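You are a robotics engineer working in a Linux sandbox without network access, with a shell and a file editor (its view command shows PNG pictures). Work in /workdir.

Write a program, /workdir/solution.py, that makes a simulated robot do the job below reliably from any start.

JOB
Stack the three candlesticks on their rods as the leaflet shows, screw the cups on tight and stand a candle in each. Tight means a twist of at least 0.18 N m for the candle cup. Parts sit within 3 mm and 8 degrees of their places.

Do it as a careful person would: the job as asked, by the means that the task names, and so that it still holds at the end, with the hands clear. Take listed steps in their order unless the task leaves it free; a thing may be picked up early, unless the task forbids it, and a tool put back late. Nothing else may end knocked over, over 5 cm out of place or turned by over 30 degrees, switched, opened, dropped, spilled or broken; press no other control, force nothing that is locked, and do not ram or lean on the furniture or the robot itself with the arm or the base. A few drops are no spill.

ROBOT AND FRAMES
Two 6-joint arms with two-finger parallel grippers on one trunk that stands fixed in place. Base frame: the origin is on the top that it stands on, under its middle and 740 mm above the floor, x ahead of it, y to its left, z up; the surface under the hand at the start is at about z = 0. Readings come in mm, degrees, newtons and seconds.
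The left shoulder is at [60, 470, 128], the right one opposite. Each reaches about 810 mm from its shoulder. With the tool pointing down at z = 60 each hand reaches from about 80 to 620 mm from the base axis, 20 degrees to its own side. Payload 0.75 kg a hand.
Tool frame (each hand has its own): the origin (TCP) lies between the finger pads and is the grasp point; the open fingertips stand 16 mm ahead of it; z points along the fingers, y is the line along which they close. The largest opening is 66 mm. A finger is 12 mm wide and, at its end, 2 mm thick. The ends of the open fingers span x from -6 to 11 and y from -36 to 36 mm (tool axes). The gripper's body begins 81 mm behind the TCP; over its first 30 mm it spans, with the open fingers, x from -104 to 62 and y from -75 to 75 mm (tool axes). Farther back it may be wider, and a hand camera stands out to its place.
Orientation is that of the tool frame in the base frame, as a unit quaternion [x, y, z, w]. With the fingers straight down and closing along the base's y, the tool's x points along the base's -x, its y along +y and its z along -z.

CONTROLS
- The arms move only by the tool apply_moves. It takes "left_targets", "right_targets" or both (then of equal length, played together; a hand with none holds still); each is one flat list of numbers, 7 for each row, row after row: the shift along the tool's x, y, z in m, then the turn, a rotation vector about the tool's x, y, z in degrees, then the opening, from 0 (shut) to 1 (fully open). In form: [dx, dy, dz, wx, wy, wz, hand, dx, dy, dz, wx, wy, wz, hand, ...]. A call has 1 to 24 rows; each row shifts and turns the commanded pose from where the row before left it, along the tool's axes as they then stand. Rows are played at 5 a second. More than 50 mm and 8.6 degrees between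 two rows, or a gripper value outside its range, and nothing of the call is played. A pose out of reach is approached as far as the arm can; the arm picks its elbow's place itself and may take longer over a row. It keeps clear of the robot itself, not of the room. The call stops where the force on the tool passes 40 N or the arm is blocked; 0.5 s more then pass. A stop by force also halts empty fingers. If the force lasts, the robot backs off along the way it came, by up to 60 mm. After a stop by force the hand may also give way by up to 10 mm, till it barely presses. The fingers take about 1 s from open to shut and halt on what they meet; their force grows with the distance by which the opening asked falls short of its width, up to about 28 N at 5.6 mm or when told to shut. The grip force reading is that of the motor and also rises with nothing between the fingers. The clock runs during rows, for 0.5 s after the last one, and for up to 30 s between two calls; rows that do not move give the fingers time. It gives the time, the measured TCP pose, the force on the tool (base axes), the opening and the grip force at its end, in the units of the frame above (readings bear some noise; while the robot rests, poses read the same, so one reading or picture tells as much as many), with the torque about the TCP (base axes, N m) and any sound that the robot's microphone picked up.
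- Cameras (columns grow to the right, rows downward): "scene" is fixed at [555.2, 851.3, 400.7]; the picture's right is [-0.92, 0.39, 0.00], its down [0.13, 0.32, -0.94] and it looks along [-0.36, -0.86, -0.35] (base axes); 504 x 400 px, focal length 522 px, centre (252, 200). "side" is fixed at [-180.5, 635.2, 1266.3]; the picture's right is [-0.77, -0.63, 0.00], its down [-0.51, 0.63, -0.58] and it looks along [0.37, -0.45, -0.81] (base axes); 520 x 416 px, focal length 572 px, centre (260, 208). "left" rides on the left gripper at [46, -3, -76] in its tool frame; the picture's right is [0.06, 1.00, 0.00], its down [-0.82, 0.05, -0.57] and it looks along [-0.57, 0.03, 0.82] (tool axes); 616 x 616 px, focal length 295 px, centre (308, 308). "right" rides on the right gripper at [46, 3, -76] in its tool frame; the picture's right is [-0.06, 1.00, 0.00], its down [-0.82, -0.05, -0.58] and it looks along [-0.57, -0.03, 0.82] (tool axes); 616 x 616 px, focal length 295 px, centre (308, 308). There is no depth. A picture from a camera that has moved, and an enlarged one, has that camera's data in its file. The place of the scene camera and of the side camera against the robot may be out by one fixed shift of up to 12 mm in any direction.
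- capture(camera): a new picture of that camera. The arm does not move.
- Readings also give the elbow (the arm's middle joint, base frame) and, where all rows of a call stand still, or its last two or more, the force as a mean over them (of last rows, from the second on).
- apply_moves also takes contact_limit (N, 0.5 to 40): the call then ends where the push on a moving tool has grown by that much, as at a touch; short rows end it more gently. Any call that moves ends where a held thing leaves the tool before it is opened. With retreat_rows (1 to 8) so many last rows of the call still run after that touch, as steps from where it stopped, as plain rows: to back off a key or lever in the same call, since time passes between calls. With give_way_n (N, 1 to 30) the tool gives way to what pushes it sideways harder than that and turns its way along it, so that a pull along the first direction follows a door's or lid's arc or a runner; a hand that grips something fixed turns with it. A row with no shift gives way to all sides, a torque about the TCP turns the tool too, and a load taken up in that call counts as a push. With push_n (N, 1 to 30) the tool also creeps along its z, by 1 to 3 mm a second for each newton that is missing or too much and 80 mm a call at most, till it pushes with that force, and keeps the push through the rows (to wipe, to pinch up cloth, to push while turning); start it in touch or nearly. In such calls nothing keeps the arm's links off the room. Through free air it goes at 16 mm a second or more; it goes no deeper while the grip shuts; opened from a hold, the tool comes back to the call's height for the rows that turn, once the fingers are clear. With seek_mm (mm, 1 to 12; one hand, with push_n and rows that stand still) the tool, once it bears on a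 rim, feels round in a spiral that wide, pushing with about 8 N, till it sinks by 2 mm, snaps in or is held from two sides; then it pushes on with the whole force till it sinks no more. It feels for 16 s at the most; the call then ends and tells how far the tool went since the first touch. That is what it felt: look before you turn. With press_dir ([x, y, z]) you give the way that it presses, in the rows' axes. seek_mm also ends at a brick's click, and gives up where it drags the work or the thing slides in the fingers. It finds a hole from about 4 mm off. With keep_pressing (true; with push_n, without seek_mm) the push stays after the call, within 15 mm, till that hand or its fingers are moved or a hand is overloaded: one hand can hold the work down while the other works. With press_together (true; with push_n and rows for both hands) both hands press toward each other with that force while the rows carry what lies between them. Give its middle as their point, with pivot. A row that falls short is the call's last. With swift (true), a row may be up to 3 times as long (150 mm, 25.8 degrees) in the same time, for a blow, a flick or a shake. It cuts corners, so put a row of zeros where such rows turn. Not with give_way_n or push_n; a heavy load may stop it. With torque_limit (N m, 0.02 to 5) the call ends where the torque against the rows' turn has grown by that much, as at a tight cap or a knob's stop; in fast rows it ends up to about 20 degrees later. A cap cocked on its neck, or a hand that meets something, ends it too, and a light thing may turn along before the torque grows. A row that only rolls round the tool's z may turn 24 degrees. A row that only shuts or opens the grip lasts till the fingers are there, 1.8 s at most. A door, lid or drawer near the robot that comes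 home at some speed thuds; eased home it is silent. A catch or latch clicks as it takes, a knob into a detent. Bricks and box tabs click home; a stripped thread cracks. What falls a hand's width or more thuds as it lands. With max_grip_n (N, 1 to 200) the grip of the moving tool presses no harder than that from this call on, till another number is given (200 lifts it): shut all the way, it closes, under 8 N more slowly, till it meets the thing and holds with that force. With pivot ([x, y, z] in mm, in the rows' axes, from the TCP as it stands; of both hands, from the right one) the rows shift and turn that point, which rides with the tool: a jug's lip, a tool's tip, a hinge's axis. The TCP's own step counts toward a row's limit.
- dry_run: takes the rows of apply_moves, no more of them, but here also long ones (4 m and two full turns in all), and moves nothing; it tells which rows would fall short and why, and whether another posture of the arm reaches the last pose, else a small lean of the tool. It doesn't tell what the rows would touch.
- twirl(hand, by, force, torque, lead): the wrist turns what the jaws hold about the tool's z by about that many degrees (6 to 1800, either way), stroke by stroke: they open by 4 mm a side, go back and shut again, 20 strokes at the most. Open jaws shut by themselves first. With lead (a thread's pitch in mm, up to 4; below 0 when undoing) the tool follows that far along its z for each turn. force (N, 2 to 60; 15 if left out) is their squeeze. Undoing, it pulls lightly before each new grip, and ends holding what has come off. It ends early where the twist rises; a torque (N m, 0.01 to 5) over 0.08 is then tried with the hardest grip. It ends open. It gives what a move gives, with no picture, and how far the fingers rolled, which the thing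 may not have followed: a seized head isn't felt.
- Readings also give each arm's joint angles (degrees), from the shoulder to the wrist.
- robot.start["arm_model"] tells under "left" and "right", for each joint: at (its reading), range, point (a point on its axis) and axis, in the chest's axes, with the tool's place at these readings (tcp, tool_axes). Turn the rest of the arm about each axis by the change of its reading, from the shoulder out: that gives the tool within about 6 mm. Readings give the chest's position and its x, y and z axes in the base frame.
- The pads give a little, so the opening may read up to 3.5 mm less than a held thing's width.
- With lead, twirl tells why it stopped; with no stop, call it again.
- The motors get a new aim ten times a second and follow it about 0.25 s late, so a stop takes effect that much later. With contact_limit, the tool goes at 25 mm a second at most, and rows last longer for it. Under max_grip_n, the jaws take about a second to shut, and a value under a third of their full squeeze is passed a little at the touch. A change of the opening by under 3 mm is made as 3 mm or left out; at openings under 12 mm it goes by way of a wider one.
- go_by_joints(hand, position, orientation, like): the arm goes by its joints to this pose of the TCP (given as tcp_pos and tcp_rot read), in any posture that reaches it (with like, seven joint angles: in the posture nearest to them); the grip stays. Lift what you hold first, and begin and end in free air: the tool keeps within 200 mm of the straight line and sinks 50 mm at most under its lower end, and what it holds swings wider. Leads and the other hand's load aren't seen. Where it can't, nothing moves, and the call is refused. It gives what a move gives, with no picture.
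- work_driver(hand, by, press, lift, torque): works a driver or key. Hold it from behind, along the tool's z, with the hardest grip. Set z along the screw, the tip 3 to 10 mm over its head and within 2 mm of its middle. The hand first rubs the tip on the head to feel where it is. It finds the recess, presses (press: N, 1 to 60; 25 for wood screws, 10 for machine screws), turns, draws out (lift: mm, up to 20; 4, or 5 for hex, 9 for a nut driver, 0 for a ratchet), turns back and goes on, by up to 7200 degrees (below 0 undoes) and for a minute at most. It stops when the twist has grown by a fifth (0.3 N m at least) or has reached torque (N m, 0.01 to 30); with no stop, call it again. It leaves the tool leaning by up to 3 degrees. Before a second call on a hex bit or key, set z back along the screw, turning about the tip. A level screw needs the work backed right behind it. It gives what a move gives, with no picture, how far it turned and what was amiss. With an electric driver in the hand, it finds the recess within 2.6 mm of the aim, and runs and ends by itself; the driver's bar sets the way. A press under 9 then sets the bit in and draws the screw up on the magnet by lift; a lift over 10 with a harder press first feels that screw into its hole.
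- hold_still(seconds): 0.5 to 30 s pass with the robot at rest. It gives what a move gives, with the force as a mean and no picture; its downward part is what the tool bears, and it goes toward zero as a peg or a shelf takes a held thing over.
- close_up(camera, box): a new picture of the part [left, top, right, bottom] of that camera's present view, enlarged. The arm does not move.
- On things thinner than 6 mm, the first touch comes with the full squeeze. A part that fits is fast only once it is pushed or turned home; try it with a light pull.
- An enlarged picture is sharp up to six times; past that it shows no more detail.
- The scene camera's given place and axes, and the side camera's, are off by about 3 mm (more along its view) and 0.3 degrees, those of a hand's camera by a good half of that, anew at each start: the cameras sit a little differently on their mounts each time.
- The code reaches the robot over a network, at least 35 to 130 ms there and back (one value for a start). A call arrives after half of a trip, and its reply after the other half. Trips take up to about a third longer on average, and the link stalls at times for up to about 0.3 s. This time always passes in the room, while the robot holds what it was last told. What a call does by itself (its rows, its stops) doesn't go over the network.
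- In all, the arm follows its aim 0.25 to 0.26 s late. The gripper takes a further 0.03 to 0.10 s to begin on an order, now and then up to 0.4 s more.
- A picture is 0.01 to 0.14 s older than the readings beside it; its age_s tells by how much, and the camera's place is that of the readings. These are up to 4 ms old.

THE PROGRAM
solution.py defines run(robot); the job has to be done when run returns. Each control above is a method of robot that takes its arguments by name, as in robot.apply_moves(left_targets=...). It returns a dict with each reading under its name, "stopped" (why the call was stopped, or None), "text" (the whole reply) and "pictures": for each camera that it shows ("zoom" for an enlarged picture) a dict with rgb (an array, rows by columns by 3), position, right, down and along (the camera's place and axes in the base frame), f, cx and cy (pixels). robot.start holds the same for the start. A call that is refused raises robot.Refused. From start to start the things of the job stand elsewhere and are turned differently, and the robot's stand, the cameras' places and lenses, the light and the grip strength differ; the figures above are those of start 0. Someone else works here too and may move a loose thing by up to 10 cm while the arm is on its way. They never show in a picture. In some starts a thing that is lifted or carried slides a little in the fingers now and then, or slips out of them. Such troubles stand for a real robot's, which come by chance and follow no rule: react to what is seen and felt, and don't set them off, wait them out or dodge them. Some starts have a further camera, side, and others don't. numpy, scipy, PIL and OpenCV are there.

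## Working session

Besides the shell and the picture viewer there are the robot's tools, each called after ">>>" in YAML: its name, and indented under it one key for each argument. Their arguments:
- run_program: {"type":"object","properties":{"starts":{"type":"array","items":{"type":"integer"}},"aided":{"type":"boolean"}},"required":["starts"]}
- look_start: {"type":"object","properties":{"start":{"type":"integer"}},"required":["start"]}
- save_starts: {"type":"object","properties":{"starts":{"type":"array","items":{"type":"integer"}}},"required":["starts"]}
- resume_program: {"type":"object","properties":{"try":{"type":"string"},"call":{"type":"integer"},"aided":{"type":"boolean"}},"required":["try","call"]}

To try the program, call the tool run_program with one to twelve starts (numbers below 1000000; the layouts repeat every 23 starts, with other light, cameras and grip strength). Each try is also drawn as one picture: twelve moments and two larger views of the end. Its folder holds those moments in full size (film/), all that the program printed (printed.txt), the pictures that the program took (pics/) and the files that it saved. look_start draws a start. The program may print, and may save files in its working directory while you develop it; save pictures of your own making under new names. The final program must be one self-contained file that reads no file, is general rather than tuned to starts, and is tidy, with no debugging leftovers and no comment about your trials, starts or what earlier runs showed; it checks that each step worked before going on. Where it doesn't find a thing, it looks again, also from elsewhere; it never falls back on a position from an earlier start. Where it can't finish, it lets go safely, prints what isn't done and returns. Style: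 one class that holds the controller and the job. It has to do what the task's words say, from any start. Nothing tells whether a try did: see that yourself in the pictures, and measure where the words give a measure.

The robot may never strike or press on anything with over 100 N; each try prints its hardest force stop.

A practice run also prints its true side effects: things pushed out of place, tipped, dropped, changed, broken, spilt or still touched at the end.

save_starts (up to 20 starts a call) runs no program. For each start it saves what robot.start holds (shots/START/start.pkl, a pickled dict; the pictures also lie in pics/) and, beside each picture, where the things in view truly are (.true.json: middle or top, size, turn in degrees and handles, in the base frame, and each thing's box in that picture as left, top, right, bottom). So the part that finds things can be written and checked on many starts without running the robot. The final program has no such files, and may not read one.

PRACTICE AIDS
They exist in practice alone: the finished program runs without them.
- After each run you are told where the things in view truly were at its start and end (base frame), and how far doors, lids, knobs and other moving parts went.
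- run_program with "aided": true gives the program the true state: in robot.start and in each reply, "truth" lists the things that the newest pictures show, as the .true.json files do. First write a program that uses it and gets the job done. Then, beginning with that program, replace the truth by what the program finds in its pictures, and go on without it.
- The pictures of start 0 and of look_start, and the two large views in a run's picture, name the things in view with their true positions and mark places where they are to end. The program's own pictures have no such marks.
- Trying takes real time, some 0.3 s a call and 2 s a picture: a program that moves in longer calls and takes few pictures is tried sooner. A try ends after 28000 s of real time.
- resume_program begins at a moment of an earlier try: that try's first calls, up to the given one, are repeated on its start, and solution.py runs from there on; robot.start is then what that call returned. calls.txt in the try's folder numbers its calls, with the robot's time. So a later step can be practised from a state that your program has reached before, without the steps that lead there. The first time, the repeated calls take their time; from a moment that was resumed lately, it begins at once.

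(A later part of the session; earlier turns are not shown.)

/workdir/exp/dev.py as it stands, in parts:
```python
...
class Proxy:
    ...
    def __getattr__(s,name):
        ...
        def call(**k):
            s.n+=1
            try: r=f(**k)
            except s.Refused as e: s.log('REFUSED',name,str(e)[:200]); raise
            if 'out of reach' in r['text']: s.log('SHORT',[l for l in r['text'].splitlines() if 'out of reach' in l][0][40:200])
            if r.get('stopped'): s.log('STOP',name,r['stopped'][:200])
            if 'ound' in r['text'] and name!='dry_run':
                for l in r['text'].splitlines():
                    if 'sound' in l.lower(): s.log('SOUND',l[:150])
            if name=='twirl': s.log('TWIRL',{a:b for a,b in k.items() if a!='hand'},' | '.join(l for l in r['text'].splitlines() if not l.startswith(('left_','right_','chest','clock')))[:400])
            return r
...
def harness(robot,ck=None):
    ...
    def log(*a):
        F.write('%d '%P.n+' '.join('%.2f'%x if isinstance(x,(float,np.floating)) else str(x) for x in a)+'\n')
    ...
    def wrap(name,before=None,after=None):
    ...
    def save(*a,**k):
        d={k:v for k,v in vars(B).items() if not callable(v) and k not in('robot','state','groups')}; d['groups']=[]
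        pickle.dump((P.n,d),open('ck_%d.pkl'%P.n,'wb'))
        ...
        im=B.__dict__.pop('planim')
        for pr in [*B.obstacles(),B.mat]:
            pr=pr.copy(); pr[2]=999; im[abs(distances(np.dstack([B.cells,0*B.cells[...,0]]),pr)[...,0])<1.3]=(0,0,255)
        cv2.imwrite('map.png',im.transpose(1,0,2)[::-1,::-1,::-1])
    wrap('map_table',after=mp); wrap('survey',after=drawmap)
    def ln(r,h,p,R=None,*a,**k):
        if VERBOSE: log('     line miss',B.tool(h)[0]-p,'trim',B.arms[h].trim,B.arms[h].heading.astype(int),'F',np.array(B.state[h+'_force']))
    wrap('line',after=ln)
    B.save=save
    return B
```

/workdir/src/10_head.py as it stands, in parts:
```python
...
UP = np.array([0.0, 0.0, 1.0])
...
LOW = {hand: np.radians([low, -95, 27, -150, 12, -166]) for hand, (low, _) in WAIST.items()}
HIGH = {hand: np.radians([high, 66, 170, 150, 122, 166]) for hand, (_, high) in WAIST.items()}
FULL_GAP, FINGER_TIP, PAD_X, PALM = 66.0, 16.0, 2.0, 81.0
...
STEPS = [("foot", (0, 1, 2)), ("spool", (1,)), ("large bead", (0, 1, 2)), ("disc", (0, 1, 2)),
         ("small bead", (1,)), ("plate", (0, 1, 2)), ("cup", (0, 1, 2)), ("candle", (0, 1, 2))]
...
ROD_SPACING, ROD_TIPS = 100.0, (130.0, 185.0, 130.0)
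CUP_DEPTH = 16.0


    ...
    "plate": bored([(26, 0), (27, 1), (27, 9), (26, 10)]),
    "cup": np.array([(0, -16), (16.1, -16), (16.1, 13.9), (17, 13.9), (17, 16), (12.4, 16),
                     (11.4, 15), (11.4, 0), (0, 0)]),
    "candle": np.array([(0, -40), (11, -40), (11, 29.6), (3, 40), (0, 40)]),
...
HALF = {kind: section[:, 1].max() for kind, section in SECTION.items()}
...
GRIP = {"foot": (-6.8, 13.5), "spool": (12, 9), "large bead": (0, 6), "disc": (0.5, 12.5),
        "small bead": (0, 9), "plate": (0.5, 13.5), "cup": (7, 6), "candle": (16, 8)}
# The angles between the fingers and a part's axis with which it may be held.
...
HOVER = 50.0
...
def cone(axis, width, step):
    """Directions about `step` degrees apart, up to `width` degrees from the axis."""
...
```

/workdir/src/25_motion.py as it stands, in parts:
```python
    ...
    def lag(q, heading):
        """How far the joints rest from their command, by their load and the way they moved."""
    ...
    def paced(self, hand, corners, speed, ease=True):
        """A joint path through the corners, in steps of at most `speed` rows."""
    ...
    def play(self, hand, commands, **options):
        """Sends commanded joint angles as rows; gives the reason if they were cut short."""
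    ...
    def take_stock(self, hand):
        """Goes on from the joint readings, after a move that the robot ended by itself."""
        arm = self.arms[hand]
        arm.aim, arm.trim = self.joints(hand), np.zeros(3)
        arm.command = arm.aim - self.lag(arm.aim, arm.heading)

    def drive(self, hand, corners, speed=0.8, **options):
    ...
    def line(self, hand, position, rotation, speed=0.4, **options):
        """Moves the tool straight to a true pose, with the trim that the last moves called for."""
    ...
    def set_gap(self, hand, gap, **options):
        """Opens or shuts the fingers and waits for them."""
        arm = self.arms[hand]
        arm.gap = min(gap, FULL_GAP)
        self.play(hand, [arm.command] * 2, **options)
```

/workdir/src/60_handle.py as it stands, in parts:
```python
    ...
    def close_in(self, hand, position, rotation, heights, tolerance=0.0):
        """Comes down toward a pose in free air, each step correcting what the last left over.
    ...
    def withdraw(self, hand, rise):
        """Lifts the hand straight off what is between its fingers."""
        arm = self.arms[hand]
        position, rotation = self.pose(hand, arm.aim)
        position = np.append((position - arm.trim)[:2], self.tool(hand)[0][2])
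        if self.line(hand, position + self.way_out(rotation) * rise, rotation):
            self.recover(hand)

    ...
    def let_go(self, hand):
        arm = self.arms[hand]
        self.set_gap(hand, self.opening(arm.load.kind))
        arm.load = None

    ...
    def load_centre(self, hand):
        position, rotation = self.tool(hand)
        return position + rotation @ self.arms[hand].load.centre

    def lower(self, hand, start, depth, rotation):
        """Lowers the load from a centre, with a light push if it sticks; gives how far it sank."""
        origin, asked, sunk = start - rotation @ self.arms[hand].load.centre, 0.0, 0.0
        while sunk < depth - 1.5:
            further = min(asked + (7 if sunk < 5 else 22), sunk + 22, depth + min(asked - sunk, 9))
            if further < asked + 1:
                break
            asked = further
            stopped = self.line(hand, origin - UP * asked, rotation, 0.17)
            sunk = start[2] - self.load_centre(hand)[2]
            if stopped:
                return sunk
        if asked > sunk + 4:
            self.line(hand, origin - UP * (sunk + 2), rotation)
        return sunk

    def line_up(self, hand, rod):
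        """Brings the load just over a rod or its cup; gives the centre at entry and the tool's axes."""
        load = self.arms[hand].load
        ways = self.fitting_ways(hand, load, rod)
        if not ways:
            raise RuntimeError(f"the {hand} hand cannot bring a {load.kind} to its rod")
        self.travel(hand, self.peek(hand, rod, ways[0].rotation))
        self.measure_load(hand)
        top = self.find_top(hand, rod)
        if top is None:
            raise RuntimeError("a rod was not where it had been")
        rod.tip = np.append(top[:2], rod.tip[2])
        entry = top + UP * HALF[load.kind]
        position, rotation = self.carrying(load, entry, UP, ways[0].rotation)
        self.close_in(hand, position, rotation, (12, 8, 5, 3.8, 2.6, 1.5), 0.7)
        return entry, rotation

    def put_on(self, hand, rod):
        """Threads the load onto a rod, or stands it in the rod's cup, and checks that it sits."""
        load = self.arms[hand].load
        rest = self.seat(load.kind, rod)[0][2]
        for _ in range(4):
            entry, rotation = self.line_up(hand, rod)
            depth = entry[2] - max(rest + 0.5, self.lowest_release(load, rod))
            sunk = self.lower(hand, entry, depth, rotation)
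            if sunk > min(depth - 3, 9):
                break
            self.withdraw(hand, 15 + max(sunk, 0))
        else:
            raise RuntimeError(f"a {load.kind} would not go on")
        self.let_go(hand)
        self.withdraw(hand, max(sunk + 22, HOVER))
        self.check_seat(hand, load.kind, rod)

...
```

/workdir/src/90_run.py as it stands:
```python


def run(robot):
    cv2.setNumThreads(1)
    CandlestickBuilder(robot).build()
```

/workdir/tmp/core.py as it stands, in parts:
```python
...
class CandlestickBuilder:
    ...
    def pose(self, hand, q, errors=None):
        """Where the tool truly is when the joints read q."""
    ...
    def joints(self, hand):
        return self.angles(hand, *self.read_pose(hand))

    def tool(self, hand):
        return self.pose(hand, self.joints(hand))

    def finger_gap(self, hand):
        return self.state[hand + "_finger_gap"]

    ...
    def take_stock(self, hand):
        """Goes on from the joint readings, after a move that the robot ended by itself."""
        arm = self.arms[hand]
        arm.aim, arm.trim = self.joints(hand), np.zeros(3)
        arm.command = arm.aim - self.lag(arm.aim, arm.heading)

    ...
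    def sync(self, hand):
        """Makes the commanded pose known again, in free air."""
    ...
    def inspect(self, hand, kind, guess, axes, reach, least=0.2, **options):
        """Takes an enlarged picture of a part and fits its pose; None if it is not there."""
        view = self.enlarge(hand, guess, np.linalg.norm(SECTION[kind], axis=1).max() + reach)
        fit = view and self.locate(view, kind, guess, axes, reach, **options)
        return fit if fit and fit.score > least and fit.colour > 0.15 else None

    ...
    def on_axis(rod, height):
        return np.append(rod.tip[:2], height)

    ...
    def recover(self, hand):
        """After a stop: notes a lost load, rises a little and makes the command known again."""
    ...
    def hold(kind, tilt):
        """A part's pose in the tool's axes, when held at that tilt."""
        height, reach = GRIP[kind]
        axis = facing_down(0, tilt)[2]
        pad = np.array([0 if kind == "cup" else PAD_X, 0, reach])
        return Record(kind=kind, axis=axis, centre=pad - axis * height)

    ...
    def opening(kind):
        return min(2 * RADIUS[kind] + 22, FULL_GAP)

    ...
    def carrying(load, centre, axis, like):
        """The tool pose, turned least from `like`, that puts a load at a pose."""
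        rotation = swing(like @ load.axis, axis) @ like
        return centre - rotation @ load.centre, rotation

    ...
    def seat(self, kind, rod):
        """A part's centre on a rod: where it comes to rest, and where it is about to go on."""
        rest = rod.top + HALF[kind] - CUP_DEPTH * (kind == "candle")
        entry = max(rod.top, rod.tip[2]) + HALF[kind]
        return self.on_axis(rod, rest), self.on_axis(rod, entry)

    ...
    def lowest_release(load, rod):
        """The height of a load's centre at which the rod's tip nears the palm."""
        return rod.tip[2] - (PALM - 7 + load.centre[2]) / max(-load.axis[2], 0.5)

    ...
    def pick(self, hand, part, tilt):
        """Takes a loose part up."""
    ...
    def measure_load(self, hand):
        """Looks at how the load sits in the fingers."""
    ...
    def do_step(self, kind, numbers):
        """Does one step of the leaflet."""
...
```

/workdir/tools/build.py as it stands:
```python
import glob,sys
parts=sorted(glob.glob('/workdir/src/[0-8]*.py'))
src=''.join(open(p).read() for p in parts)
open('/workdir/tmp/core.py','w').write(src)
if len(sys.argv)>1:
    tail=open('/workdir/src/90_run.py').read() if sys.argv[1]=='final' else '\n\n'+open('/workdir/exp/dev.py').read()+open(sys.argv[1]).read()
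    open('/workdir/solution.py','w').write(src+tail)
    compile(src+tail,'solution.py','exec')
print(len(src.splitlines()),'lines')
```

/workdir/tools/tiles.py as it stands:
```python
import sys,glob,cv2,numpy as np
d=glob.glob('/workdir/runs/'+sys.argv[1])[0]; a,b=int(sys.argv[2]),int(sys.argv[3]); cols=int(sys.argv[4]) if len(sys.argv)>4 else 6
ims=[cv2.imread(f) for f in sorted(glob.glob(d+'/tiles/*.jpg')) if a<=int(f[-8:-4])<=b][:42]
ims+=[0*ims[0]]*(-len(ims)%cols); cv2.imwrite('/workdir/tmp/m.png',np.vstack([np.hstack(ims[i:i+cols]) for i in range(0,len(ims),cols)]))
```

```bash
cd /workdir
python3 - <<'EOF'
def sub(p,a,b):
    s=open(p).read(); assert s.count(a)==1,(p,a,s.count(a)); open(p,'w').write(s.replace(a,b))
sub('src/10_head.py','''    "cup": np.array([(0, -16), (16.1, -16), (16.1, 13.9), (17, 13.9), (17, 16), (12.4, 16),
                     (11.4, 15), (11.4, 0), (0, 0)]),''','''    "cup": np.array([(0, -16.5), (16.1, -16.5), (16.1, 14.4), (17, 14.4), (17, 16.5), (12.4, 16.5),
                     (11.4, 15.5), (11.4, 0.5), (0, 0.5)]),''')
sub('src/10_head.py','''CUP_DEPTH = 16.0
''','''CUP_DEPTH, THREAD_LEAD_IN = 16.0, 6.0
# Twists in N m: the one that shows that a cup has met its plate, and those to tighten it with.
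SNUG, TIGHT = 0.08, (0.26, 0.26, 0.26, 0.23, 0.23, 0.2, 0.2, 0.18)
''')
sub('src/10_head.py','''"cup": (7, 6), "candle": (16, 8)}''','''"cup": (7, 6), "candle": (16, 8),
        "rod": (-55, 8)}''')
sub('src/25_motion.py','''        arm.aim, arm.trim = self.joints(hand), np.zeros(3)
        arm.command = arm.aim - self.lag(arm.aim, arm.heading)
''','''        arm.aim = arm.farthest = self.joints(hand)
        arm.command, arm.trim = arm.aim - self.lag(arm.aim, 0), np.zeros(3)

    def relax(self, hand):
        """Has the joints merely bear the arm's weight where they are."""
        arm = self.arms[hand]
        arm.aim = arm.farthest = self.joints(hand)
        arm.trim = np.zeros(3)
        self.play(hand, [arm.aim - self.lag(arm.aim, 0)])

    def twist(self, hand, angle, speed, **options):
        """Rolls the wrist alone to an angle."""
        arm = self.arms[hand]
        arm.aim = arm.farthest = np.append(arm.aim[:5], angle)
        path = self.paced(hand, [arm.command, np.append(arm.command[:5], angle)], speed)
        return self.play(hand, path, **options)
''')
s=open('src/60_handle.py').read()
a=s.index('    def lower(self'); b=s.index('    def line_up(self')
s=s[:a]+'''    def lower(self, hand, start, depth, rotation):
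        """Lowers the load from a centre, with a light push if it sticks; gives how far it sank."""
        origin, asked, sunk = start - rotation @ self.arms[hand].load.centre, 0.0, 0.0
        while sunk < depth - 1.5:
            further = min(asked + (7 if sunk < 5 else 22), sunk + 22, depth + min(asked - sunk, 9))
            if further < asked + 1:
                break
            asked = further
            if self.line(hand, origin - UP * asked, rotation, 0.17):
                self.recover(hand)
                return 0.0
            sunk = start[2] - self.load_centre(hand)[2]
        if asked > sunk + 4:
            self.relax(hand)
        return start[2] - self.load_centre(hand)[2]

'''+s[b:]
a=s.index('    def put_on(self')
s=s[:a]+'''    def insert(self, hand, rod, lowest):
        """Guides the load onto a rod, or into its cup, until its centre is about that low."""
        for _ in range(4):
            entry, rotation = self.line_up(hand, rod)
            depth = entry[2] - lowest
            sunk = self.lower(hand, entry, depth, rotation)
            if sunk > min(depth - 3, 9):
                return sunk
            self.withdraw(hand, 15 + max(sunk, 0))
        raise RuntimeError(f"a {self.arms[hand].load.kind} would not go on")

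    def put_on(self, hand, rod):
        """Threads the load onto a rod, or stands it in the rod's cup, and checks that it sits."""
        load = self.arms[hand].load
        rest = self.seat(load.kind, rod)[0][2]
        sunk = self.insert(hand, rod, max(rest + 0.5, self.lowest_release(load, rod)))
        self.let_go(hand)
        self.withdraw(hand, max(sunk + 22, HOVER))
        self.check_seat(hand, load.kind, rod)

    def check_seat(self, hand, kind, rod):
        """Looks whether a part sits in its place, and if so counts it as on the rod."""
        rest = self.seat(kind, rod)[0]
        fit = self.inspect(hand, kind, rest, cone(UP, 6, 6), 6)
        if not fit or np.linalg.norm(fit.centre - rest) > 4:
            raise RuntimeError(f"a {kind} does not sit in its place")
        rod.stack.append(Record(kind=kind, height=rest[2]))
        rod.top = rest[2] + HALF[kind]

    # ---- Screwing the cups on ------------------------------------------------------------

    def stroke(self, hand, by, speed, torque):
        """Turns the cup on and lets go of it; tells whether the twist grew to that torque."""
        arm = self.arms[hand]
        self.relax(hand)
        goal = min(arm.aim[5] + np.radians(by), HIGH[hand][5])
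        stopped = self.twist(hand, goal, speed, torque_limit=torque)
        self.set_gap(hand, self.opening("cup"))
        arm.load = None
        if stopped:
            self.recover(hand)
        return "torque" in (stopped or "")

    def regrip(self, hand, rod, centre, angle, pad):
        """Turns the open hand back and takes the cup anew; gives where the cup is."""
        self.relax(hand)
        self.twist(hand, angle, 0.95)
        fit = (self.inspect(hand, "cup", centre, [UP], 5, upright=True, least=0.3)
               or self.inspect(hand, "cup", centre, [UP], 20, upright=True))
        if not fit:
            raise RuntimeError("a cup came off its rod")
        rod.tip = np.append(fit.centre[:2], rod.tip[2])
        grip = self.hold("cup", 0)
        grip.centre[0] = pad
        position, rotation = self.carrying(grip, fit.centre, UP, self.tool(hand)[1])
        self.close_in(hand, position, rotation, (1, 0.5, 0, 0, 0), 0.6)
        self.set_gap(hand, 0)
        return fit.centre

    def screw_on(self, hand, rod):
        """Sets the cup on its rod, runs it down to the plate and tightens it."""
        rest, entry = self.seat("cup", rod)
        self.insert(hand, rod, entry[2] - THREAD_LEAD_IN)
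        centre, first = self.load_centre(hand), LOW[hand][5] + 0.05
        for _ in range(10):
            if self.stroke(hand, 360, 0.4, SNUG) and self.load_centre_z(centre, rest):
                break
            centre = self.regrip(hand, rod, centre, first, 0)
        for torque in TIGHT:
            centre = self.regrip(hand, rod, centre, -0.5, PAD_X)
            if self.stroke(hand, 45, 0.12, torque):
                break
        self.withdraw(hand, HOVER)
        self.check_seat(hand, "cup", rod)
'''
s=s.replace(" and self.load_centre_z(centre, rest)","")
open('src/60_handle.py','w').write(s)
s=open('exp/dev.py').read()
s=s.replace("    B.save=save\n","""    wrap('twist',after=lambda r,h,a,sp,**k:k and log('  twist to %.0f'%np.degrees(B.joints(h)[5]),k,'T',B.state[h+'_wrist_torque'][2],'gap',B.finger_gap(h),'F',np.array(B.state[h+'_force'])))
    B.save=save
""").replace("if r.get('stopped'): s.log('STOP',name,r['stopped'][:200])","if r.get('stopped'): s.log('STOP',name,r['stopped'].split('; the comm')[0][:200])")
open('exp/dev.py','w').write(s)
EOF
cat > exp/e6.py <<'EOF'
def run(robot):
    B=harness(robot,'/workdir/runs/017_start0/ck_662.pkl'); P=B.robot
    try:
        for kind,nums in STEPS[6:]: B.do_step(kind,nums)
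    except Exception as e: B.log(traceback.format_exc()); print(repr(e))
    B.save()
EOF
python3 tools/build.py exp/e6.py
```

```text
1594 lines
```

>>> resume_program:
  try: "017_start0"
  call: 662

```text
start 0: the program ran to its end; ended at 1286 s after 240 calls; force stops 0; side effects: none; picture: runs/023_start0/film.png
truly, at the start (base frame, mm): candlestick plank middle [315.0, -65.0, 97.0], turned -90.0 degrees; bell foot middle [413.0, -530.0, 18.0], turned -44.0 degrees; large bead middle [238.0, -302.0, 25.0], turned 130.0 degrees; turned disc middle [165.0, -74.0, 13.0], turned 90.0 degrees; drip plate middle [304.0, -509.0, 14.0], turned 77.0 degrees; dinner candle middle [309.0, -407.0, 52.0], turned 34.0 degrees; bell foot middle [395.0, 390.0, 20.0], turned -93.0 degrees; turned spool middle [377.0, -256.0, 26.0], turned -154.0 degrees; large bead middle [476.0, -10.0, 25.0], turned 37.0 degrees; turned disc middle [473.0, 149.0, 15.0], turned -55.0 degrees; small bead middle [483.0, 232.0, 20.0], turned 134.0 degrees; drip plate middle [326.0, 306.0, 14.0], turned 39.0 degrees; dinner candle middle [508.0, -341.0, 52.0], turned -71.0 degrees; bell foot middle [226.0, 31.0, 21.0], turned -3.0 degrees; large bead middle [493.0, 74.0, 25.0], turned -100.0 degrees; turned disc middle [243.0, 363.0, 15.0], turned 11.0 degrees
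truly, at the end (base frame, mm): candlestick plank middle [310.0, -70.0, 97.0], turned -97.0 degrees; bell foot middle [310.0, -69.0, 53.0], turned 51.0 degrees; large bead middle [310.0, -70.0, 115.0], turned 87.0 degrees; drip plate middle [298.0, -168.0, 114.0], turned 54.0 degrees; dinner candle middle [309.0, -407.0, 52.0], turned 34.0 degrees; bell foot middle [323.0, 29.0, 53.0], turned 140.0 degrees; turned spool middle [310.0, -70.0, 82.0], turned 159.0 degrees; large bead middle [298.0, -168.0, 81.0], turned 11.0 degrees; turned disc middle [310.0, -69.0, 137.0], turned -52.0 degrees; small bead middle [310.0, -70.0, 153.0], turned 78.0 degrees; drip plate middle [323.0, 29.0, 114.0], turned -1.0 degrees; dinner candle middle [508.0, -341.0, 52.0], turned -71.0 degrees; bell foot middle [297.0, -169.0, 53.0], turned -145.0 degrees; large bead middle [323.0, 29.0, 81.0], turned -131.0 degrees; turned disc middle [323.0, 29.0, 103.0], turned -25.0 degrees; drip plate middle [310.0, -70.0, 169.0], turned -118.0 degrees
RuntimeError('a cup came off its rod')
```

```bash
cd /workdir && cat runs/023_start0/log.txt | sed 's/inspect cup OK/ins/' | cut -c1-170
```

```text
662 MOVE cup t=866 real=0 cpu=0
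662 pick right cup [464.2 -84.1  25.3] [0. 0. 1.] tilt 0
664   ins sc 0.47 col 0.81 at [464.3 -84.4  27.3] d [ 0.1 -0.3  2. ] tilt 0.4
670   ins sc 0.44 col 0.81 at [463.  -86.5  72.3] d [-0.1 -0.6  0. ] tilt 0.3
670   load [ 0.8 -0.2 13.6] t -0.2 y 0.1
670   gap 31.40
672   ins sc 0.41 col 0.83 at [ 328.4 -140.6  152.8] d [ 0. -0. -0.] tilt 0.8
672   load [ 0.8 -0.2 13.6] t -0.2 y 0.3
673   inspect rod OK sc 0.44 col 1.00 at [ 320.6 -161.1  130.7] d [ 0.  -0.4  1. ] tilt 0.0
676   lined [ 320.5 -160.8  146.2] off [ 0.6 -0.4  4.8]
677   lower 6.00 sunk 4.81 off [ 0.1 -0.3 -4.8] F [-1.  -0.3  8.5]
680   twist to 165 {'torque_limit': 0.08} T 0.09 gap 31.40 F [-5.1 -5.6 -4.6]
684   ins sc 0.45 col 0.84 at [ 321.3 -160.5  140.6] d [ 0.6  0.6 -0.8] tilt 0.0
691   twist to 165 {'torque_limit': 0.08} T 0.15 gap 31.40 F [-2.4 -4.6 -0.2]
695   ins sc 0.45 col 0.83 at [ 320.8 -160.6  139.5] d [-0.4 -0.  -1.1] tilt 0.0
703   twist to 165 {'torque_limit': 0.08} T 0.06 gap 31.40 F [-2.5 -4.2 -0.2]
707   ins sc 0.44 col 0.84 at [ 320.4 -161.1  138.7] d [-0.4 -0.5 -0.9] tilt 0.0
714   twist to 166 {'torque_limit': 0.08} T 0.04 gap 31.40 F [-2.9 -4.2 -1. ]
718   ins sc 0.43 col 0.84 at [ 319.8 -161.   137.3] d [-0.6  0.  -1.4] tilt 0.0
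725 STOP apply_moves stopped in row 14 (right hand): the torque grew by the amount asked
725   twist to 163 {'torque_limit': 0.08} T -0.14 gap 30.40 F [1.5 0.6 0.2]
732   ins sc 0.41 col 0.83 at [ 319.1 -162.   136.2] d [-0.7 -1.  -1.1] tilt 0.0
740 STOP apply_moves stopped in row 10 (right hand): the torque grew by the amount asked
740   twist to -8 {'torque_limit': 0.26} T -0.29 gap 30.40 F [0.5 1.3 1.8]
746   ins sc 0.47 col 0.74 at [ 319.2 -162.1  135.8] d [ 0.1 -0.1  0.3] tilt 0.4
746 MOVE cup t=1029 real=372 cpu=2
746 pick right cup [ 460.  -298.3   25.3] [0. 0. 1.] tilt 0
748   ins sc 0.45 col 0.66 at [ 460.  -298.6   27.4] d [ 0.  -0.3  2.1] tilt 0.6
754   ins sc 0.41 col 0.72 at [ 460.5 -298.    74.9] d [-0.1 -0.2 -0.4] tilt 0.5
754   load [ 0.4 -0.2 12.7] t -0.0 y 0.4
754   gap 31.00
756   ins sc 0.40 col 0.85 at [336.  -51.8 214.2] d [ 0.  0. -0.] tilt 0.2
756   load [ 0.4 -0.2 12.7] t -0.1 y 0.4
757   inspect rod OK sc 0.47 col 1.00 at [316.7 -62.6 188. ] d [-0.7 -0.7  3.2] tilt 0.0
760   lined [317.  -61.9 201.3] off [-0.6 -0.   4.1]
764   lower 6.00 sunk 4.55 off [-1.  -0.9 -4.6] F [-0.2 -1.7 -3.6]
766   twist to 165 {'torque_limit': 0.08} T 0.08 gap 30.70 F [3.6 4.4 0.5]
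770   ins sc 0.43 col 0.81 at [316.  -62.6 195.9] d [ 0.   0.2 -0.8] tilt 0.0
778   twist to 166 {'torque_limit': 0.08} T 0.06 gap 30.40 F [4.5 5.9 0.1]
782   ins sc 0.43 col 0.80 at [315.3 -63.6 194.8] d [-0.8 -1.  -1.1] tilt 0.0
790   twist to 166 {'torque_limit': 0.08} T 0.07 gap 30.40 F [ -7.7 -11.6  -8.9]
794   ins sc 0.44 col 0.82 at [313.8 -64.8 193.6] d [-1.5 -1.2 -1.3] tilt 0.0
801   twist to 166 {'torque_limit': 0.08} T 0.03 gap 30.40 F [-2.9 -4.5 -6.5]
805   ins sc 0.41 col 0.80 at [313.7 -65.1 192.5] d [-0.  -0.3 -1.1] tilt 0.0
814 STOP apply_moves stopped in row 12 (right hand): the torque grew by the amount asked
814   twist to 151 {'torque_limit': 0.08} T -0.27 gap 30.40 F [1.5 3.7 2.2]
821   ins sc 0.44 col 0.83 at [312.7 -65.9 191.5] d [-1.1 -0.9 -1. ] tilt 0.0
827 STOP apply_moves stopped in row 5 (right hand): the torque grew by the amount asked
827   twist to -20 {'torque_limit': 0.26} T -0.18 gap 30.70 F [2.2 2.8 3.3]
833   ins sc 0.46 col 0.78 at [313.  -65.7 191.8] d [0.3 0.2 1.3] tilt 0.5
833 MOVE cup t=1181 real=718 cpu=3
833 pick right cup [ 246.9 -372.6   25.4] [0. 0. 1.] tilt -40
835   ins sc 0.60 col 0.52 at [ 247.9 -371.8   26.6] d [1.  0.8 1.2] tilt 0.2
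841   ins sc 0.58 col 0.50 at [ 248.8 -371.4   73.4] d [-0.   0.1 -0.2] tilt 0.3
841   load [-5.5  0.  10.6] t -40.0 y 0.2
841   gap 30.40
841 set_down right [450.   60.   25.5] [0. 0. 1.]
844   ins sc 0.56 col 0.38 at [449.9  61.2  52.8] d [ 0.  -0.1 -0. ] tilt 0.2
844   load [-5.6  0.  10.6] t -39.9 y 0.2
848   adopt cup [450.   60.   25.5] [0. 0. 1.]
849 MOVE cup t=1211 real=757 cpu=4
849 pick left cup [450.   60.   25.5] [0. 0. 1.] tilt 0
852   ins sc 0.48 col 0.81 at [453.   60.9  27.7] d [3.  0.9 2.2] tilt 0.4
858   ins sc 0.44 col 0.82 at [453.3  62.1  79.6] d [-0.3  0.3  0. ] tilt 0.5
858   load [ 0.6  0.1 12.4] t -0.2 y 0.2
858   gap 31.40
860   ins sc 0.41 col 0.84 at [326.4  20.9 159.5] d [ 0. -0. -0.] tilt 0.5
860   load [ 0.6  0.1 12.4] t -0.3 y 0.2
861   inspect rod OK sc 0.22 col 1.00 at [317.5  41.1 156.9] d [ 2.3  1.9 27. ] tilt 0.0
864   lined [322.6  36.  146.4] off [-0.1  0.1  6.2]
868   lower 6.00 sunk 0.04 off [ 1.5 -0.6 -0. ] F [-6.2 10.9 -5.8]
871   ins sc 0.42 col 0.83 at [330.3  18.9 155.9] d [-0.1  0.1  0.1] tilt 0.6
871   load [ 0.6  0.1 12.4] t -0.2 y 0.2
872   inspect rod OK sc 0.46 col 1.00 at [324.5  34.7 132. ] d [ 1.9 -1.3  2.1] tilt 0.0
875   lined [324.8  34.3 146.4] off [0.5 0.1 6.4]
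881   lower 6.00 sunk 1.10 off [ 0.2  0.2 -1.1] F [-8.7 15.  -6.2]
884   ins sc 0.41 col 0.84 at [333.7  15.1 158.8] d [ 0.   0.1 -0. ] tilt 0.7
884   load [ 0.7  0.1 12.4] t 0.3 y -0.0
885   inspect rod OK sc 0.47 col 1.00 at [324.4  34.9 132.6] d [-0.4  0.6  2.7] tilt 0.0
888   lined [324.7  34.4 146.4] off [ 0.3 -0.   5.9]
895   lower 6.00 sunk 3.85 off [-0.   0.1 -3.8] F [ -9.8  18.9 -12.1]
897   twist to 166 {'torque_limit': 0.08} T 0.04 gap 31.40 F [-0.4 -0.9  0.8]
901   inspect cup REJECTED sc 0.04 col 0.00 at [325.7  31.1 149.9] d [ 1.1 -3.4  7.4] tilt 0.0
902   inspect cup REJECTED sc 0.06 col 0.00 at [335.9  20.3 135.7] d [ 11.2 -14.2  -6.9] tilt 0.0
902 SETBACK screw_on a cup came off its rod
902 Traceback (most recent call last):
  File "solution.py", line 1685, in run
    for kind,nums in STEPS[6:]: B.do_step(kind,nums)
                                ~~~~~~~~~^^^^^^^^^^^
  File "solution.py", line 1594, in do_step
    self.move_one(kind, rods)
    ~~~~~~~~~~~~~^^^^^^^^^^^^
  File "solution.py", line 1631, in g
    try: r=f(*a,**k)
           ~^^^^^^^^
  File "solution.py", line 1581, in move_one
    self.screw_on(hand, rod)
    ~~~~~~~~~~~~~^^^^^^^^^^^
  File "solution.py", line 1631, in g
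    try: r=f(*a,**k)
           ~^^^^^^^^
  File "solution.py", line 1550, in screw_on
    centre = self.regrip(hand, rod, centre, first, 0)
  File "solution.py", line 1533, in regrip
    raise RuntimeError("a cup came off its rod")
RuntimeError: a cup came off its rod
```

```bash
cd /workdir && python3 tools/tiles.py 023_start0 850 902 6
```

```text
(no output)
```

View /workdir/tmp/m.png

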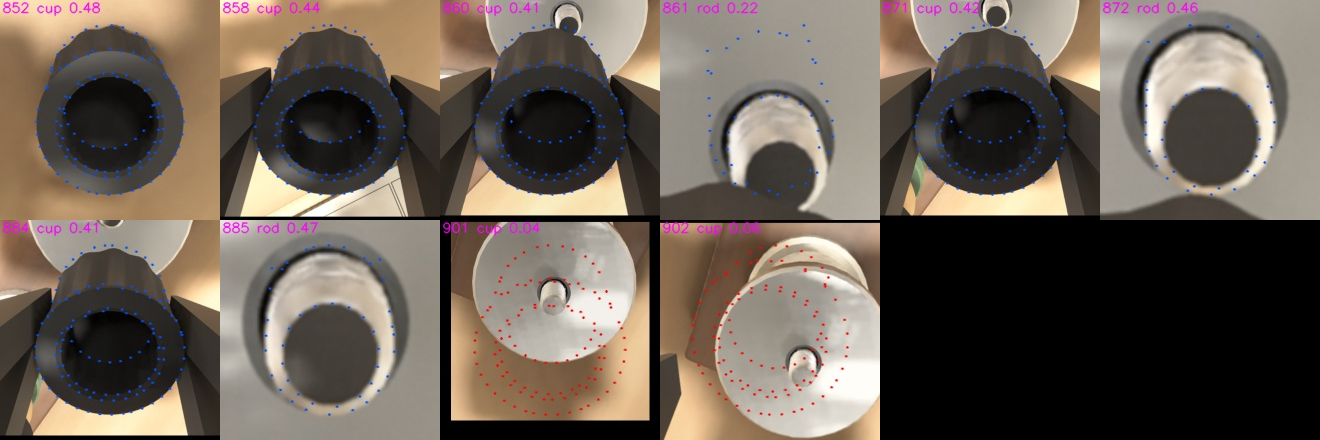

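```bash
cd /workdir
cat > exp/e7.py <<'EOF'
def run(robot):
    B=harness(robot,'/workdir/runs/023_start0/ck_849.pkl'); P=B.robot; h='left'; rod=B.rods[0]
    np.set_printoptions(precision=2)
    try:
        rod.tip=np.array([324.7,34.4,130]); part=[p for p in B.parts if p.kind=='cup'][0]
        B.pick(h,part,0)
        entry,R=B.line_up(h,rod); load=B.arms[h].load; B.save()
        def plate():
            f=B.inspect(h,'plate',B.on_axis(rod,114),[UP],3,upright=True,least=0.1)
            return f and (f.centre-entry, (f.view.eye+(f.centre-f.view.eye)*(114-f.view.eye[2])/(f.centre-f.view.eye)[2])-entry)
        B.log('R',R[:,0],R[:,1],'plate',plate())
        for dx,dy in [(0,0),(1.4,0),(0,1.4),(-1.4,0),(0,-1.4),(1.4,1.4),(-1.4,1.4),(-1.4,-1.4),(1.4,-1.4)]:
            e=entry+[dx,dy,0]; p=e-R@load.centre
            B.close_in(h,p,R,(8,6,5,4,3,2),0.5); before=B.load_centre(h)-entry
            B.line(h,p-UP*6,R,0.17)
            B.log('PROBE',(dx,dy),'before',before,'after',B.load_centre(h)-entry,'plate',plate(),B.arms[h].heading)
            B.withdraw(h,16)
        B.measure_load(h)
    except Exception as e: B.log(traceback.format_exc()); print(repr(e))
EOF
python3 tools/build.py exp/e7.py
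```

```text
1594 lines
```

>>> resume_program:
  try: "023_start0"
  call: 849

```text
start 0: the program ran to its end; ended at 1314 s after 78 calls; force stops 0; side effects: sticks cup0 is still touched; picture: runs/024_start0/film.png
truly, at the start (base frame, mm): candlestick plank middle [315.0, -65.0, 97.0], turned -90.0 degrees; bell foot middle [413.0, -530.0, 18.0], turned -44.0 degrees; large bead middle [238.0, -302.0, 25.0], turned 130.0 degrees; turned disc middle [165.0, -74.0, 13.0], turned 90.0 degrees; drip plate middle [304.0, -509.0, 14.0], turned 77.0 degrees; dinner candle middle [309.0, -407.0, 52.0], turned 34.0 degrees; bell foot middle [395.0, 390.0, 20.0], turned -93.0 degrees; turned spool middle [377.0, -256.0, 26.0], turned -154.0 degrees; large bead middle [476.0, -10.0, 25.0], turned 37.0 degrees; turned disc middle [473.0, 149.0, 15.0], turned -55.0 degrees; small bead middle [483.0, 232.0, 20.0], turned 134.0 degrees; drip plate middle [326.0, 306.0, 14.0], turned 39.0 degrees; dinner candle middle [508.0, -341.0, 52.0], turned -71.0 degrees; bell foot middle [226.0, 31.0, 21.0], turned -3.0 degrees; large bead middle [493.0, 74.0, 25.0], turned -100.0 degrees; turned disc middle [243.0, 363.0, 15.0], turned 11.0 degrees
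truly, at the end (base frame, mm): candlestick plank middle [311.0, -67.0, 97.0], turned -98.0 degrees; bell foot middle [311.0, -66.0, 53.0], turned 51.0 degrees; large bead middle [311.0, -67.0, 115.0], turned 87.0 degrees; turned disc middle [298.0, -166.0, 103.0], turned -26.0 degrees; drip plate middle [298.0, -166.0, 114.0], turned 54.0 degrees; dinner candle middle [309.0, -407.0, 52.0], turned 34.0 degrees; bell foot middle [324.0, 32.0, 53.0], turned 140.0 degrees; turned spool middle [310.0, -67.0, 82.0], turned 159.0 degrees; large bead middle [297.0, -166.0, 81.0], turned 11.0 degrees; turned disc middle [311.0, -66.0, 137.0], turned -52.0 degrees; drip plate middle [324.0, 32.0, 114.0], turned -1.0 degrees; dinner candle middle [508.0, -341.0, 52.0], turned -71.0 degrees; bell foot middle [297.0, -166.0, 53.0], turned -145.0 degrees; large bead middle [323.0, 32.0, 81.0], turned -131.0 degrees; turned disc middle [324.0, 32.0, 103.0], turned -25.0 degrees; drip plate middle [311.0, -67.0, 169.0], turned -118.0 degrees
```

```bash
cd /workdir && cat runs/024_start0/log.txt | grep -v "inspect plate" | sed 's/array//g' | cut -c1-240; python3 tools/tiles.py 024_start0 858 900 6
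```

```text
849 pick left cup [450.   60.   25.5] [0. 0. 1.] tilt 0
852   inspect cup OK sc 0.47 col 0.87 at [452.81  60.86  27.56] d [2.81 0.86 2.06] tilt 0.5
858   inspect cup OK sc 0.43 col 0.84 at [451.22  61.42  73.14] d [-0.25  0.28  0.45] tilt 0.5
858   load [ 0.33  0.07 12.98] t 0.2 y 0.0
858   gap 31.40
860   inspect cup OK sc 0.41 col 0.84 at [333.49  14.89 159.39] d [-0.02  0.    0.04] tilt 0.6
860   load [ 0.34  0.06 12.94] t 0.1 y 0.1
861   inspect rod OK sc 0.45 col 1.00 at [324.22  34.8  132.83] d [-0.48  0.4   2.83] tilt 0.0
864   lined [324.52  34.28 146.5 ] off [ 0.31 -0.16  5.22]
865 R [-0.4   0.92 -0.  ] [0.92 0.4  0.  ] plate (([  0.01,  -0.32, -31.63]), ([  0.15,  -0.6 , -32.5 ]))
872 PROBE (0, 0) before [ 0.21 -0.07  2.28] after [ 0.19  0.39 -4.2 ] plate (([  0.14,  -0.05, -31.87]), ([  0.26,  -0.27, -32.5 ])) [ 1. -1.  1.  1. -1.  1.]
880 PROBE (1.4, 0) before [1.22 0.19 0.46] after [ 0.55  0.08 -1.54] plate (([ -0.11,  -0.21, -31.77]), ([  0.02,  -0.46, -32.5 ])) [-1. -1.  1.  1. -1. -1.]
886 PROBE (0, 1.4) before [0.38 1.51 5.63] after [ 0.39  1.02 -0.44] plate (([ -0.09,  -0.27, -31.68]), ([  0.06,  -0.56, -32.5 ])) [ 1. -1.  1.  1. -1.  1.]
892 PROBE (-1.4, 0) before [-1.35 -0.35  6.35] after [-0.38 -0.96  0.03] plate (([  0.28,  -0.31, -31.9 ]), ([  0.39,  -0.51, -32.5 ])) [-1. -1.  1.  1. -1. -1.]
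898 PROBE (0, -1.4) before [-0.22 -1.36  5.71] after [-0.2  -0.95  0.06] plate (([  0.01,  -0.14, -31.79]), ([  0.13,  -0.38, -32.5 ])) [ 1. -1.  1.  1. -1.  1.]
907 PROBE (1.4, 1.4) before [ 0.73  1.07 -0.1 ] after [ 0.32  0.81 -4.12] plate (([  0.25,   0.32, -31.76]), ([  0.38,   0.05, -32.5 ])) [ 1. -1.  1.  1. -1.  1.]
913 PROBE (-1.4, 1.4) before [-1.62  1.04  4.98] after [-2.31  2.01  1.1 ] plate (([  0.65,   3.09, -31.99]), ([  0.76,   2.93, -32.5 ])) [-1. -1.  1.  1. -1. -1.]
919 PROBE (-1.4, -1.4) before [-1.23 -1.44  4.12] after [-1.3  -1.02  1.34] plate (([  0.54,   3.13, -31.68]), ([  0.7 ,   2.88, -32.5 ])) [ 1. -1.  1.  1. -1.  1.]
925 PROBE (1.4, -1.4) before [ 1.17 -1.64  5.15] after [ 1.1  -1.85  1.22] plate (([  0.74,   2.74, -31.85]), ([  0.85,   2.54, -32.5 ])) [-1. -1.  1.  1. -1. -1.]
927   inspect cup OK sc 0.43 col 0.85 at [324.48  32.91 165.17] d [-0.01  0.07 -0.07] tilt 0.9
927   load [ 0.41  0.07 13.01] t 0.7 y -0.2
```

View /workdir/tmp/m.png

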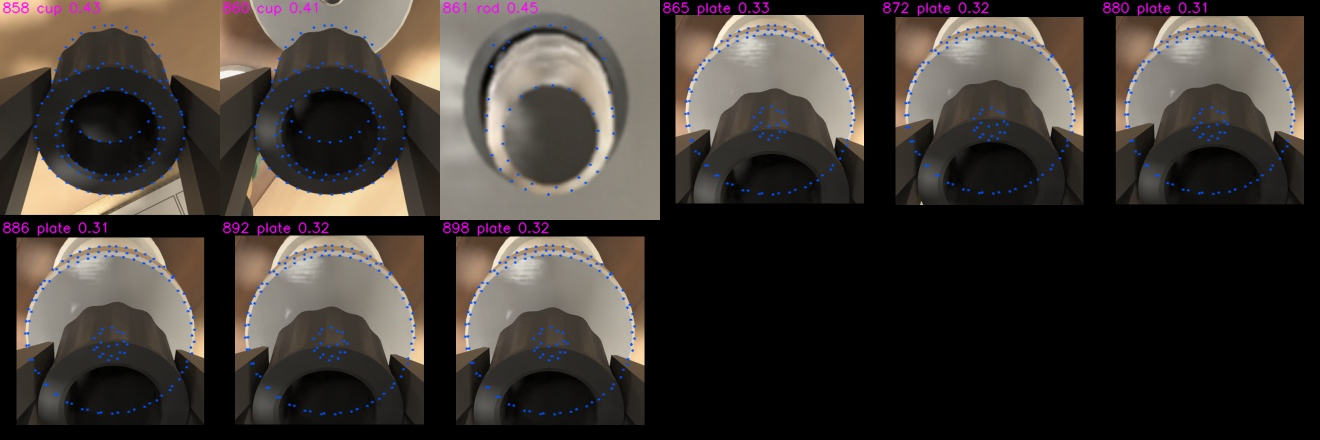

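```bash
cd /workdir && cat > exp/e7.py <<'EOF'
def run(robot):
    B=harness(robot,'/workdir/runs/024_start0/ck_864.pkl'); P=B.robot; h='left'; rod=B.rods[0]
    np.set_printoptions(precision=2)
    try:
        load=B.arms[h].load; R=B.pose(h,B.arms[h].aim)[1]; entry=np.array([324.6,34.4,146.5])
        def plate():
            f=B.inspect(h,'plate',B.on_axis(rod,114),[UP],4,upright=True,least=0.1)
            return (f.view.eye+(f.centre-f.view.eye)*(114-f.view.eye[2])/(f.centre-f.view.eye)[2])
        for mode,dx,dy in [('t',1.2,0),('t',0,-1.3),('t',-1.8,0),('s',1.5,0),('s',0,-2.5),('s',-2,2)]:
            B.close_in(h,entry-R@load.centre,R,(12,8))
            entry[:2]=plate()[:2]+[0,0.5]; rod.tip[:2]=entry[:2]
            e=entry+[dx,dy,0]; p=e-R@load.centre
            B.close_in(h,p,R,(6,5,4,3,2.5),0.4); before=B.load_centre(h)-entry
            if mode=='t':
                B.line(h,p-UP*7,R,0.17); mid=B.load_centre(h)-entry
                B.twist(h,B.arms[h].aim[5]-1.6,0.3)
            else:
                mid=None; t=B.state['clock']
                B.state=P.apply_moves(left_targets=[0,0,0,0,0,0,0]*3,push_n=8,seek_mm=4); B.take_stock(h)
                B.log([l for l in B.state['text'].splitlines() if not l.startswith(('left_','right_','chest','clock'))],B.state['clock']-t)
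            B.measure_load(h)
            B.log('PROBE',mode,(dx,dy),'before',before,'mid',mid,'after',B.load_centre(h)-entry,'plate',plate()-entry)
            B.withdraw(h,20)
            if mode=='s': B.sync(h)
    except Exception as e: B.log(traceback.format_exc()); print(repr(e))
EOF
python3 tools/build.py exp/e7.py
```

```text
1594 lines
```

>>> resume_program:
  try: "024_start0"
  call: 864

```text
start 0: the program ran to its end; ended at 1249 s after 9 calls; force stops 0; side effects: sticks cup0 is still touched; picture: runs/025_start0/film.png
truly, at the start (base frame, mm): candlestick plank middle [315.0, -65.0, 97.0], turned -90.0 degrees; bell foot middle [413.0, -530.0, 18.0], turned -44.0 degrees; large bead middle [238.0, -302.0, 25.0], turned 130.0 degrees; turned disc middle [165.0, -74.0, 13.0], turned 90.0 degrees; drip plate middle [304.0, -509.0, 14.0], turned 77.0 degrees; dinner candle middle [309.0, -407.0, 52.0], turned 34.0 degrees; bell foot middle [395.0, 390.0, 20.0], turned -93.0 degrees; turned spool middle [377.0, -256.0, 26.0], turned -154.0 degrees; large bead middle [476.0, -10.0, 25.0], turned 37.0 degrees; turned disc middle [473.0, 149.0, 15.0], turned -55.0 degrees; small bead middle [483.0, 232.0, 20.0], turned 134.0 degrees; drip plate middle [326.0, 306.0, 14.0], turned 39.0 degrees; dinner candle middle [508.0, -341.0, 52.0], turned -71.0 degrees; bell foot middle [226.0, 31.0, 21.0], turned -3.0 degrees; large bead middle [493.0, 74.0, 25.0], turned -100.0 degrees; turned disc middle [243.0, 363.0, 15.0], turned 11.0 degrees
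truly, at the end (base frame, mm): candlestick plank middle [323.0, -68.0, 97.0], turned -100.0 degrees; bell foot middle [323.0, -68.0, 53.0], turned 49.0 degrees; large bead middle [323.0, -69.0, 115.0], turned 85.0 degrees; drip plate middle [307.0, -167.0, 114.0], turned 52.0 degrees; dinner candle middle [309.0, -407.0, 52.0], turned 34.0 degrees; bell foot middle [339.0, 30.0, 53.0], turned 138.0 degrees; turned spool middle [323.0, -68.0, 82.0], turned 157.0 degrees; large bead middle [307.0, -166.0, 81.0], turned 9.0 degrees; turned disc middle [323.0, -68.0, 137.0], turned -54.0 degrees; small bead middle [323.0, -69.0, 153.0], turned 76.0 degrees; drip plate middle [339.0, 30.0, 114.0], turned -3.0 degrees; dinner candle middle [508.0, -341.0, 52.0], turned -71.0 degrees; bell foot middle [306.0, -167.0, 53.0], turned -147.0 degrees; large bead middle [339.0, 30.0, 81.0], turned -133.0 degrees; turned disc middle [339.0, 30.0, 103.0], turned -27.0 degrees; drip plate middle [323.0, -68.0, 169.0], turned -120.0 degrees
RuntimeError('a cup slipped out of the left hand')
```

```bash
cd /workdir && cat runs/025_start0/log.txt | sed 's/array//g' | cut -c1-240 | head -20; tail -12 runs/025_start0/calls.txt; grep -n "check\|ck_" exp/dev.py | head -3; ls runs/024_start0/*.pkl
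```

```text
867   inspect plate OK sc 0.31 col 0.44 at [324.35  34.15 114.4 ] d [-0.16 -0.13  0.4 ] tilt 0.0
872 STOP apply_moves stopped in row 15 (left hand): the held thing left the tool
873   inspect cup REJECTED sc 0.15 col 0.24 at [315.3   27.11 140.32] d [-1.83 -3.39 -2.85] tilt 8.3
873 SETBACK measure_load a cup slipped out of the left hand
873 Traceback (most recent call last):
  File "solution.py", line 1702, in run
    B.measure_load(h)
    ~~~~~~~~~~~~~~^^^
  File "solution.py", line 1631, in g
    try: r=f(*a,**k)
           ~^^^^^^^^
  File "solution.py", line 1380, in measure_load
    raise RuntimeError(f"a {load.kind} slipped out of the {hand} hand")
RuntimeError: a cup slipped out of the left hand

862 1232.8 s apply_moves
863 1234.2 s apply_moves
864 1235.7 s apply_moves
865 1237.1 s apply_moves
866 1238.5 s apply_moves
867 1238.6 s close_up
868 1240.1 s apply_moves
869 1241.6 s apply_moves
870 1243.0 s apply_moves
871 1244.6 s apply_moves
872 1248.4 s apply_moves
873 1248.5 s close_up
55:        pickle.dump((P.n,d),open('ck_%d.pkl'%P.n,'wb'))
67:    for n in('put_on','screw_on','check_seat','look_again','recover','go','survey'): wrap(n)
runs/024_start0/ck_864.pkl
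```

View /workdir/runs/025_start0/film.png

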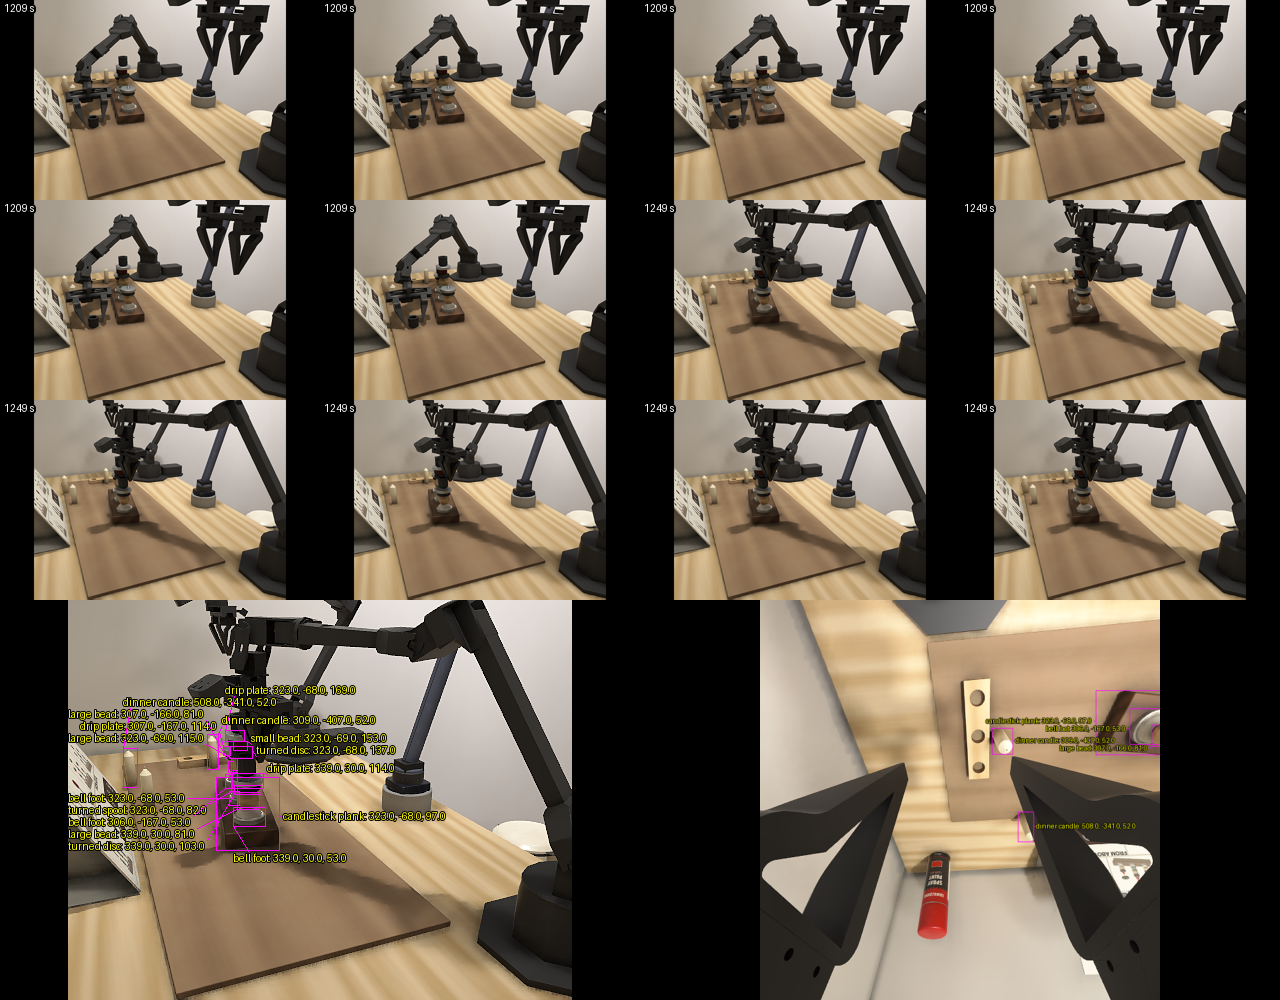

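```bash
cd /workdir && python3 - <<'EOF'
s=open('exp/e7.py').read()
s=s.replace("[('t',1.2,0),('t',0,-1.3),('t',-1.8,0),('s',1.5,0),('s',0,-2.5),('s',-2,2)]","[('s',1.2,0),('s',0,-1.3),('s',0,-2.5),('s',-2,2),('t',1.2,0),('t',0,-1.3)]")
s=s.replace("B.twist(h,B.arms[h].aim[5]-1.6,0.3)","B.twist(h,B.arms[h].aim[5]+0.7,0.15,torque_limit=0.08)")
open('exp/e7.py','w').write(s)
EOF
python3 tools/build.py exp/e7.py
```

```text
1594 lines
```

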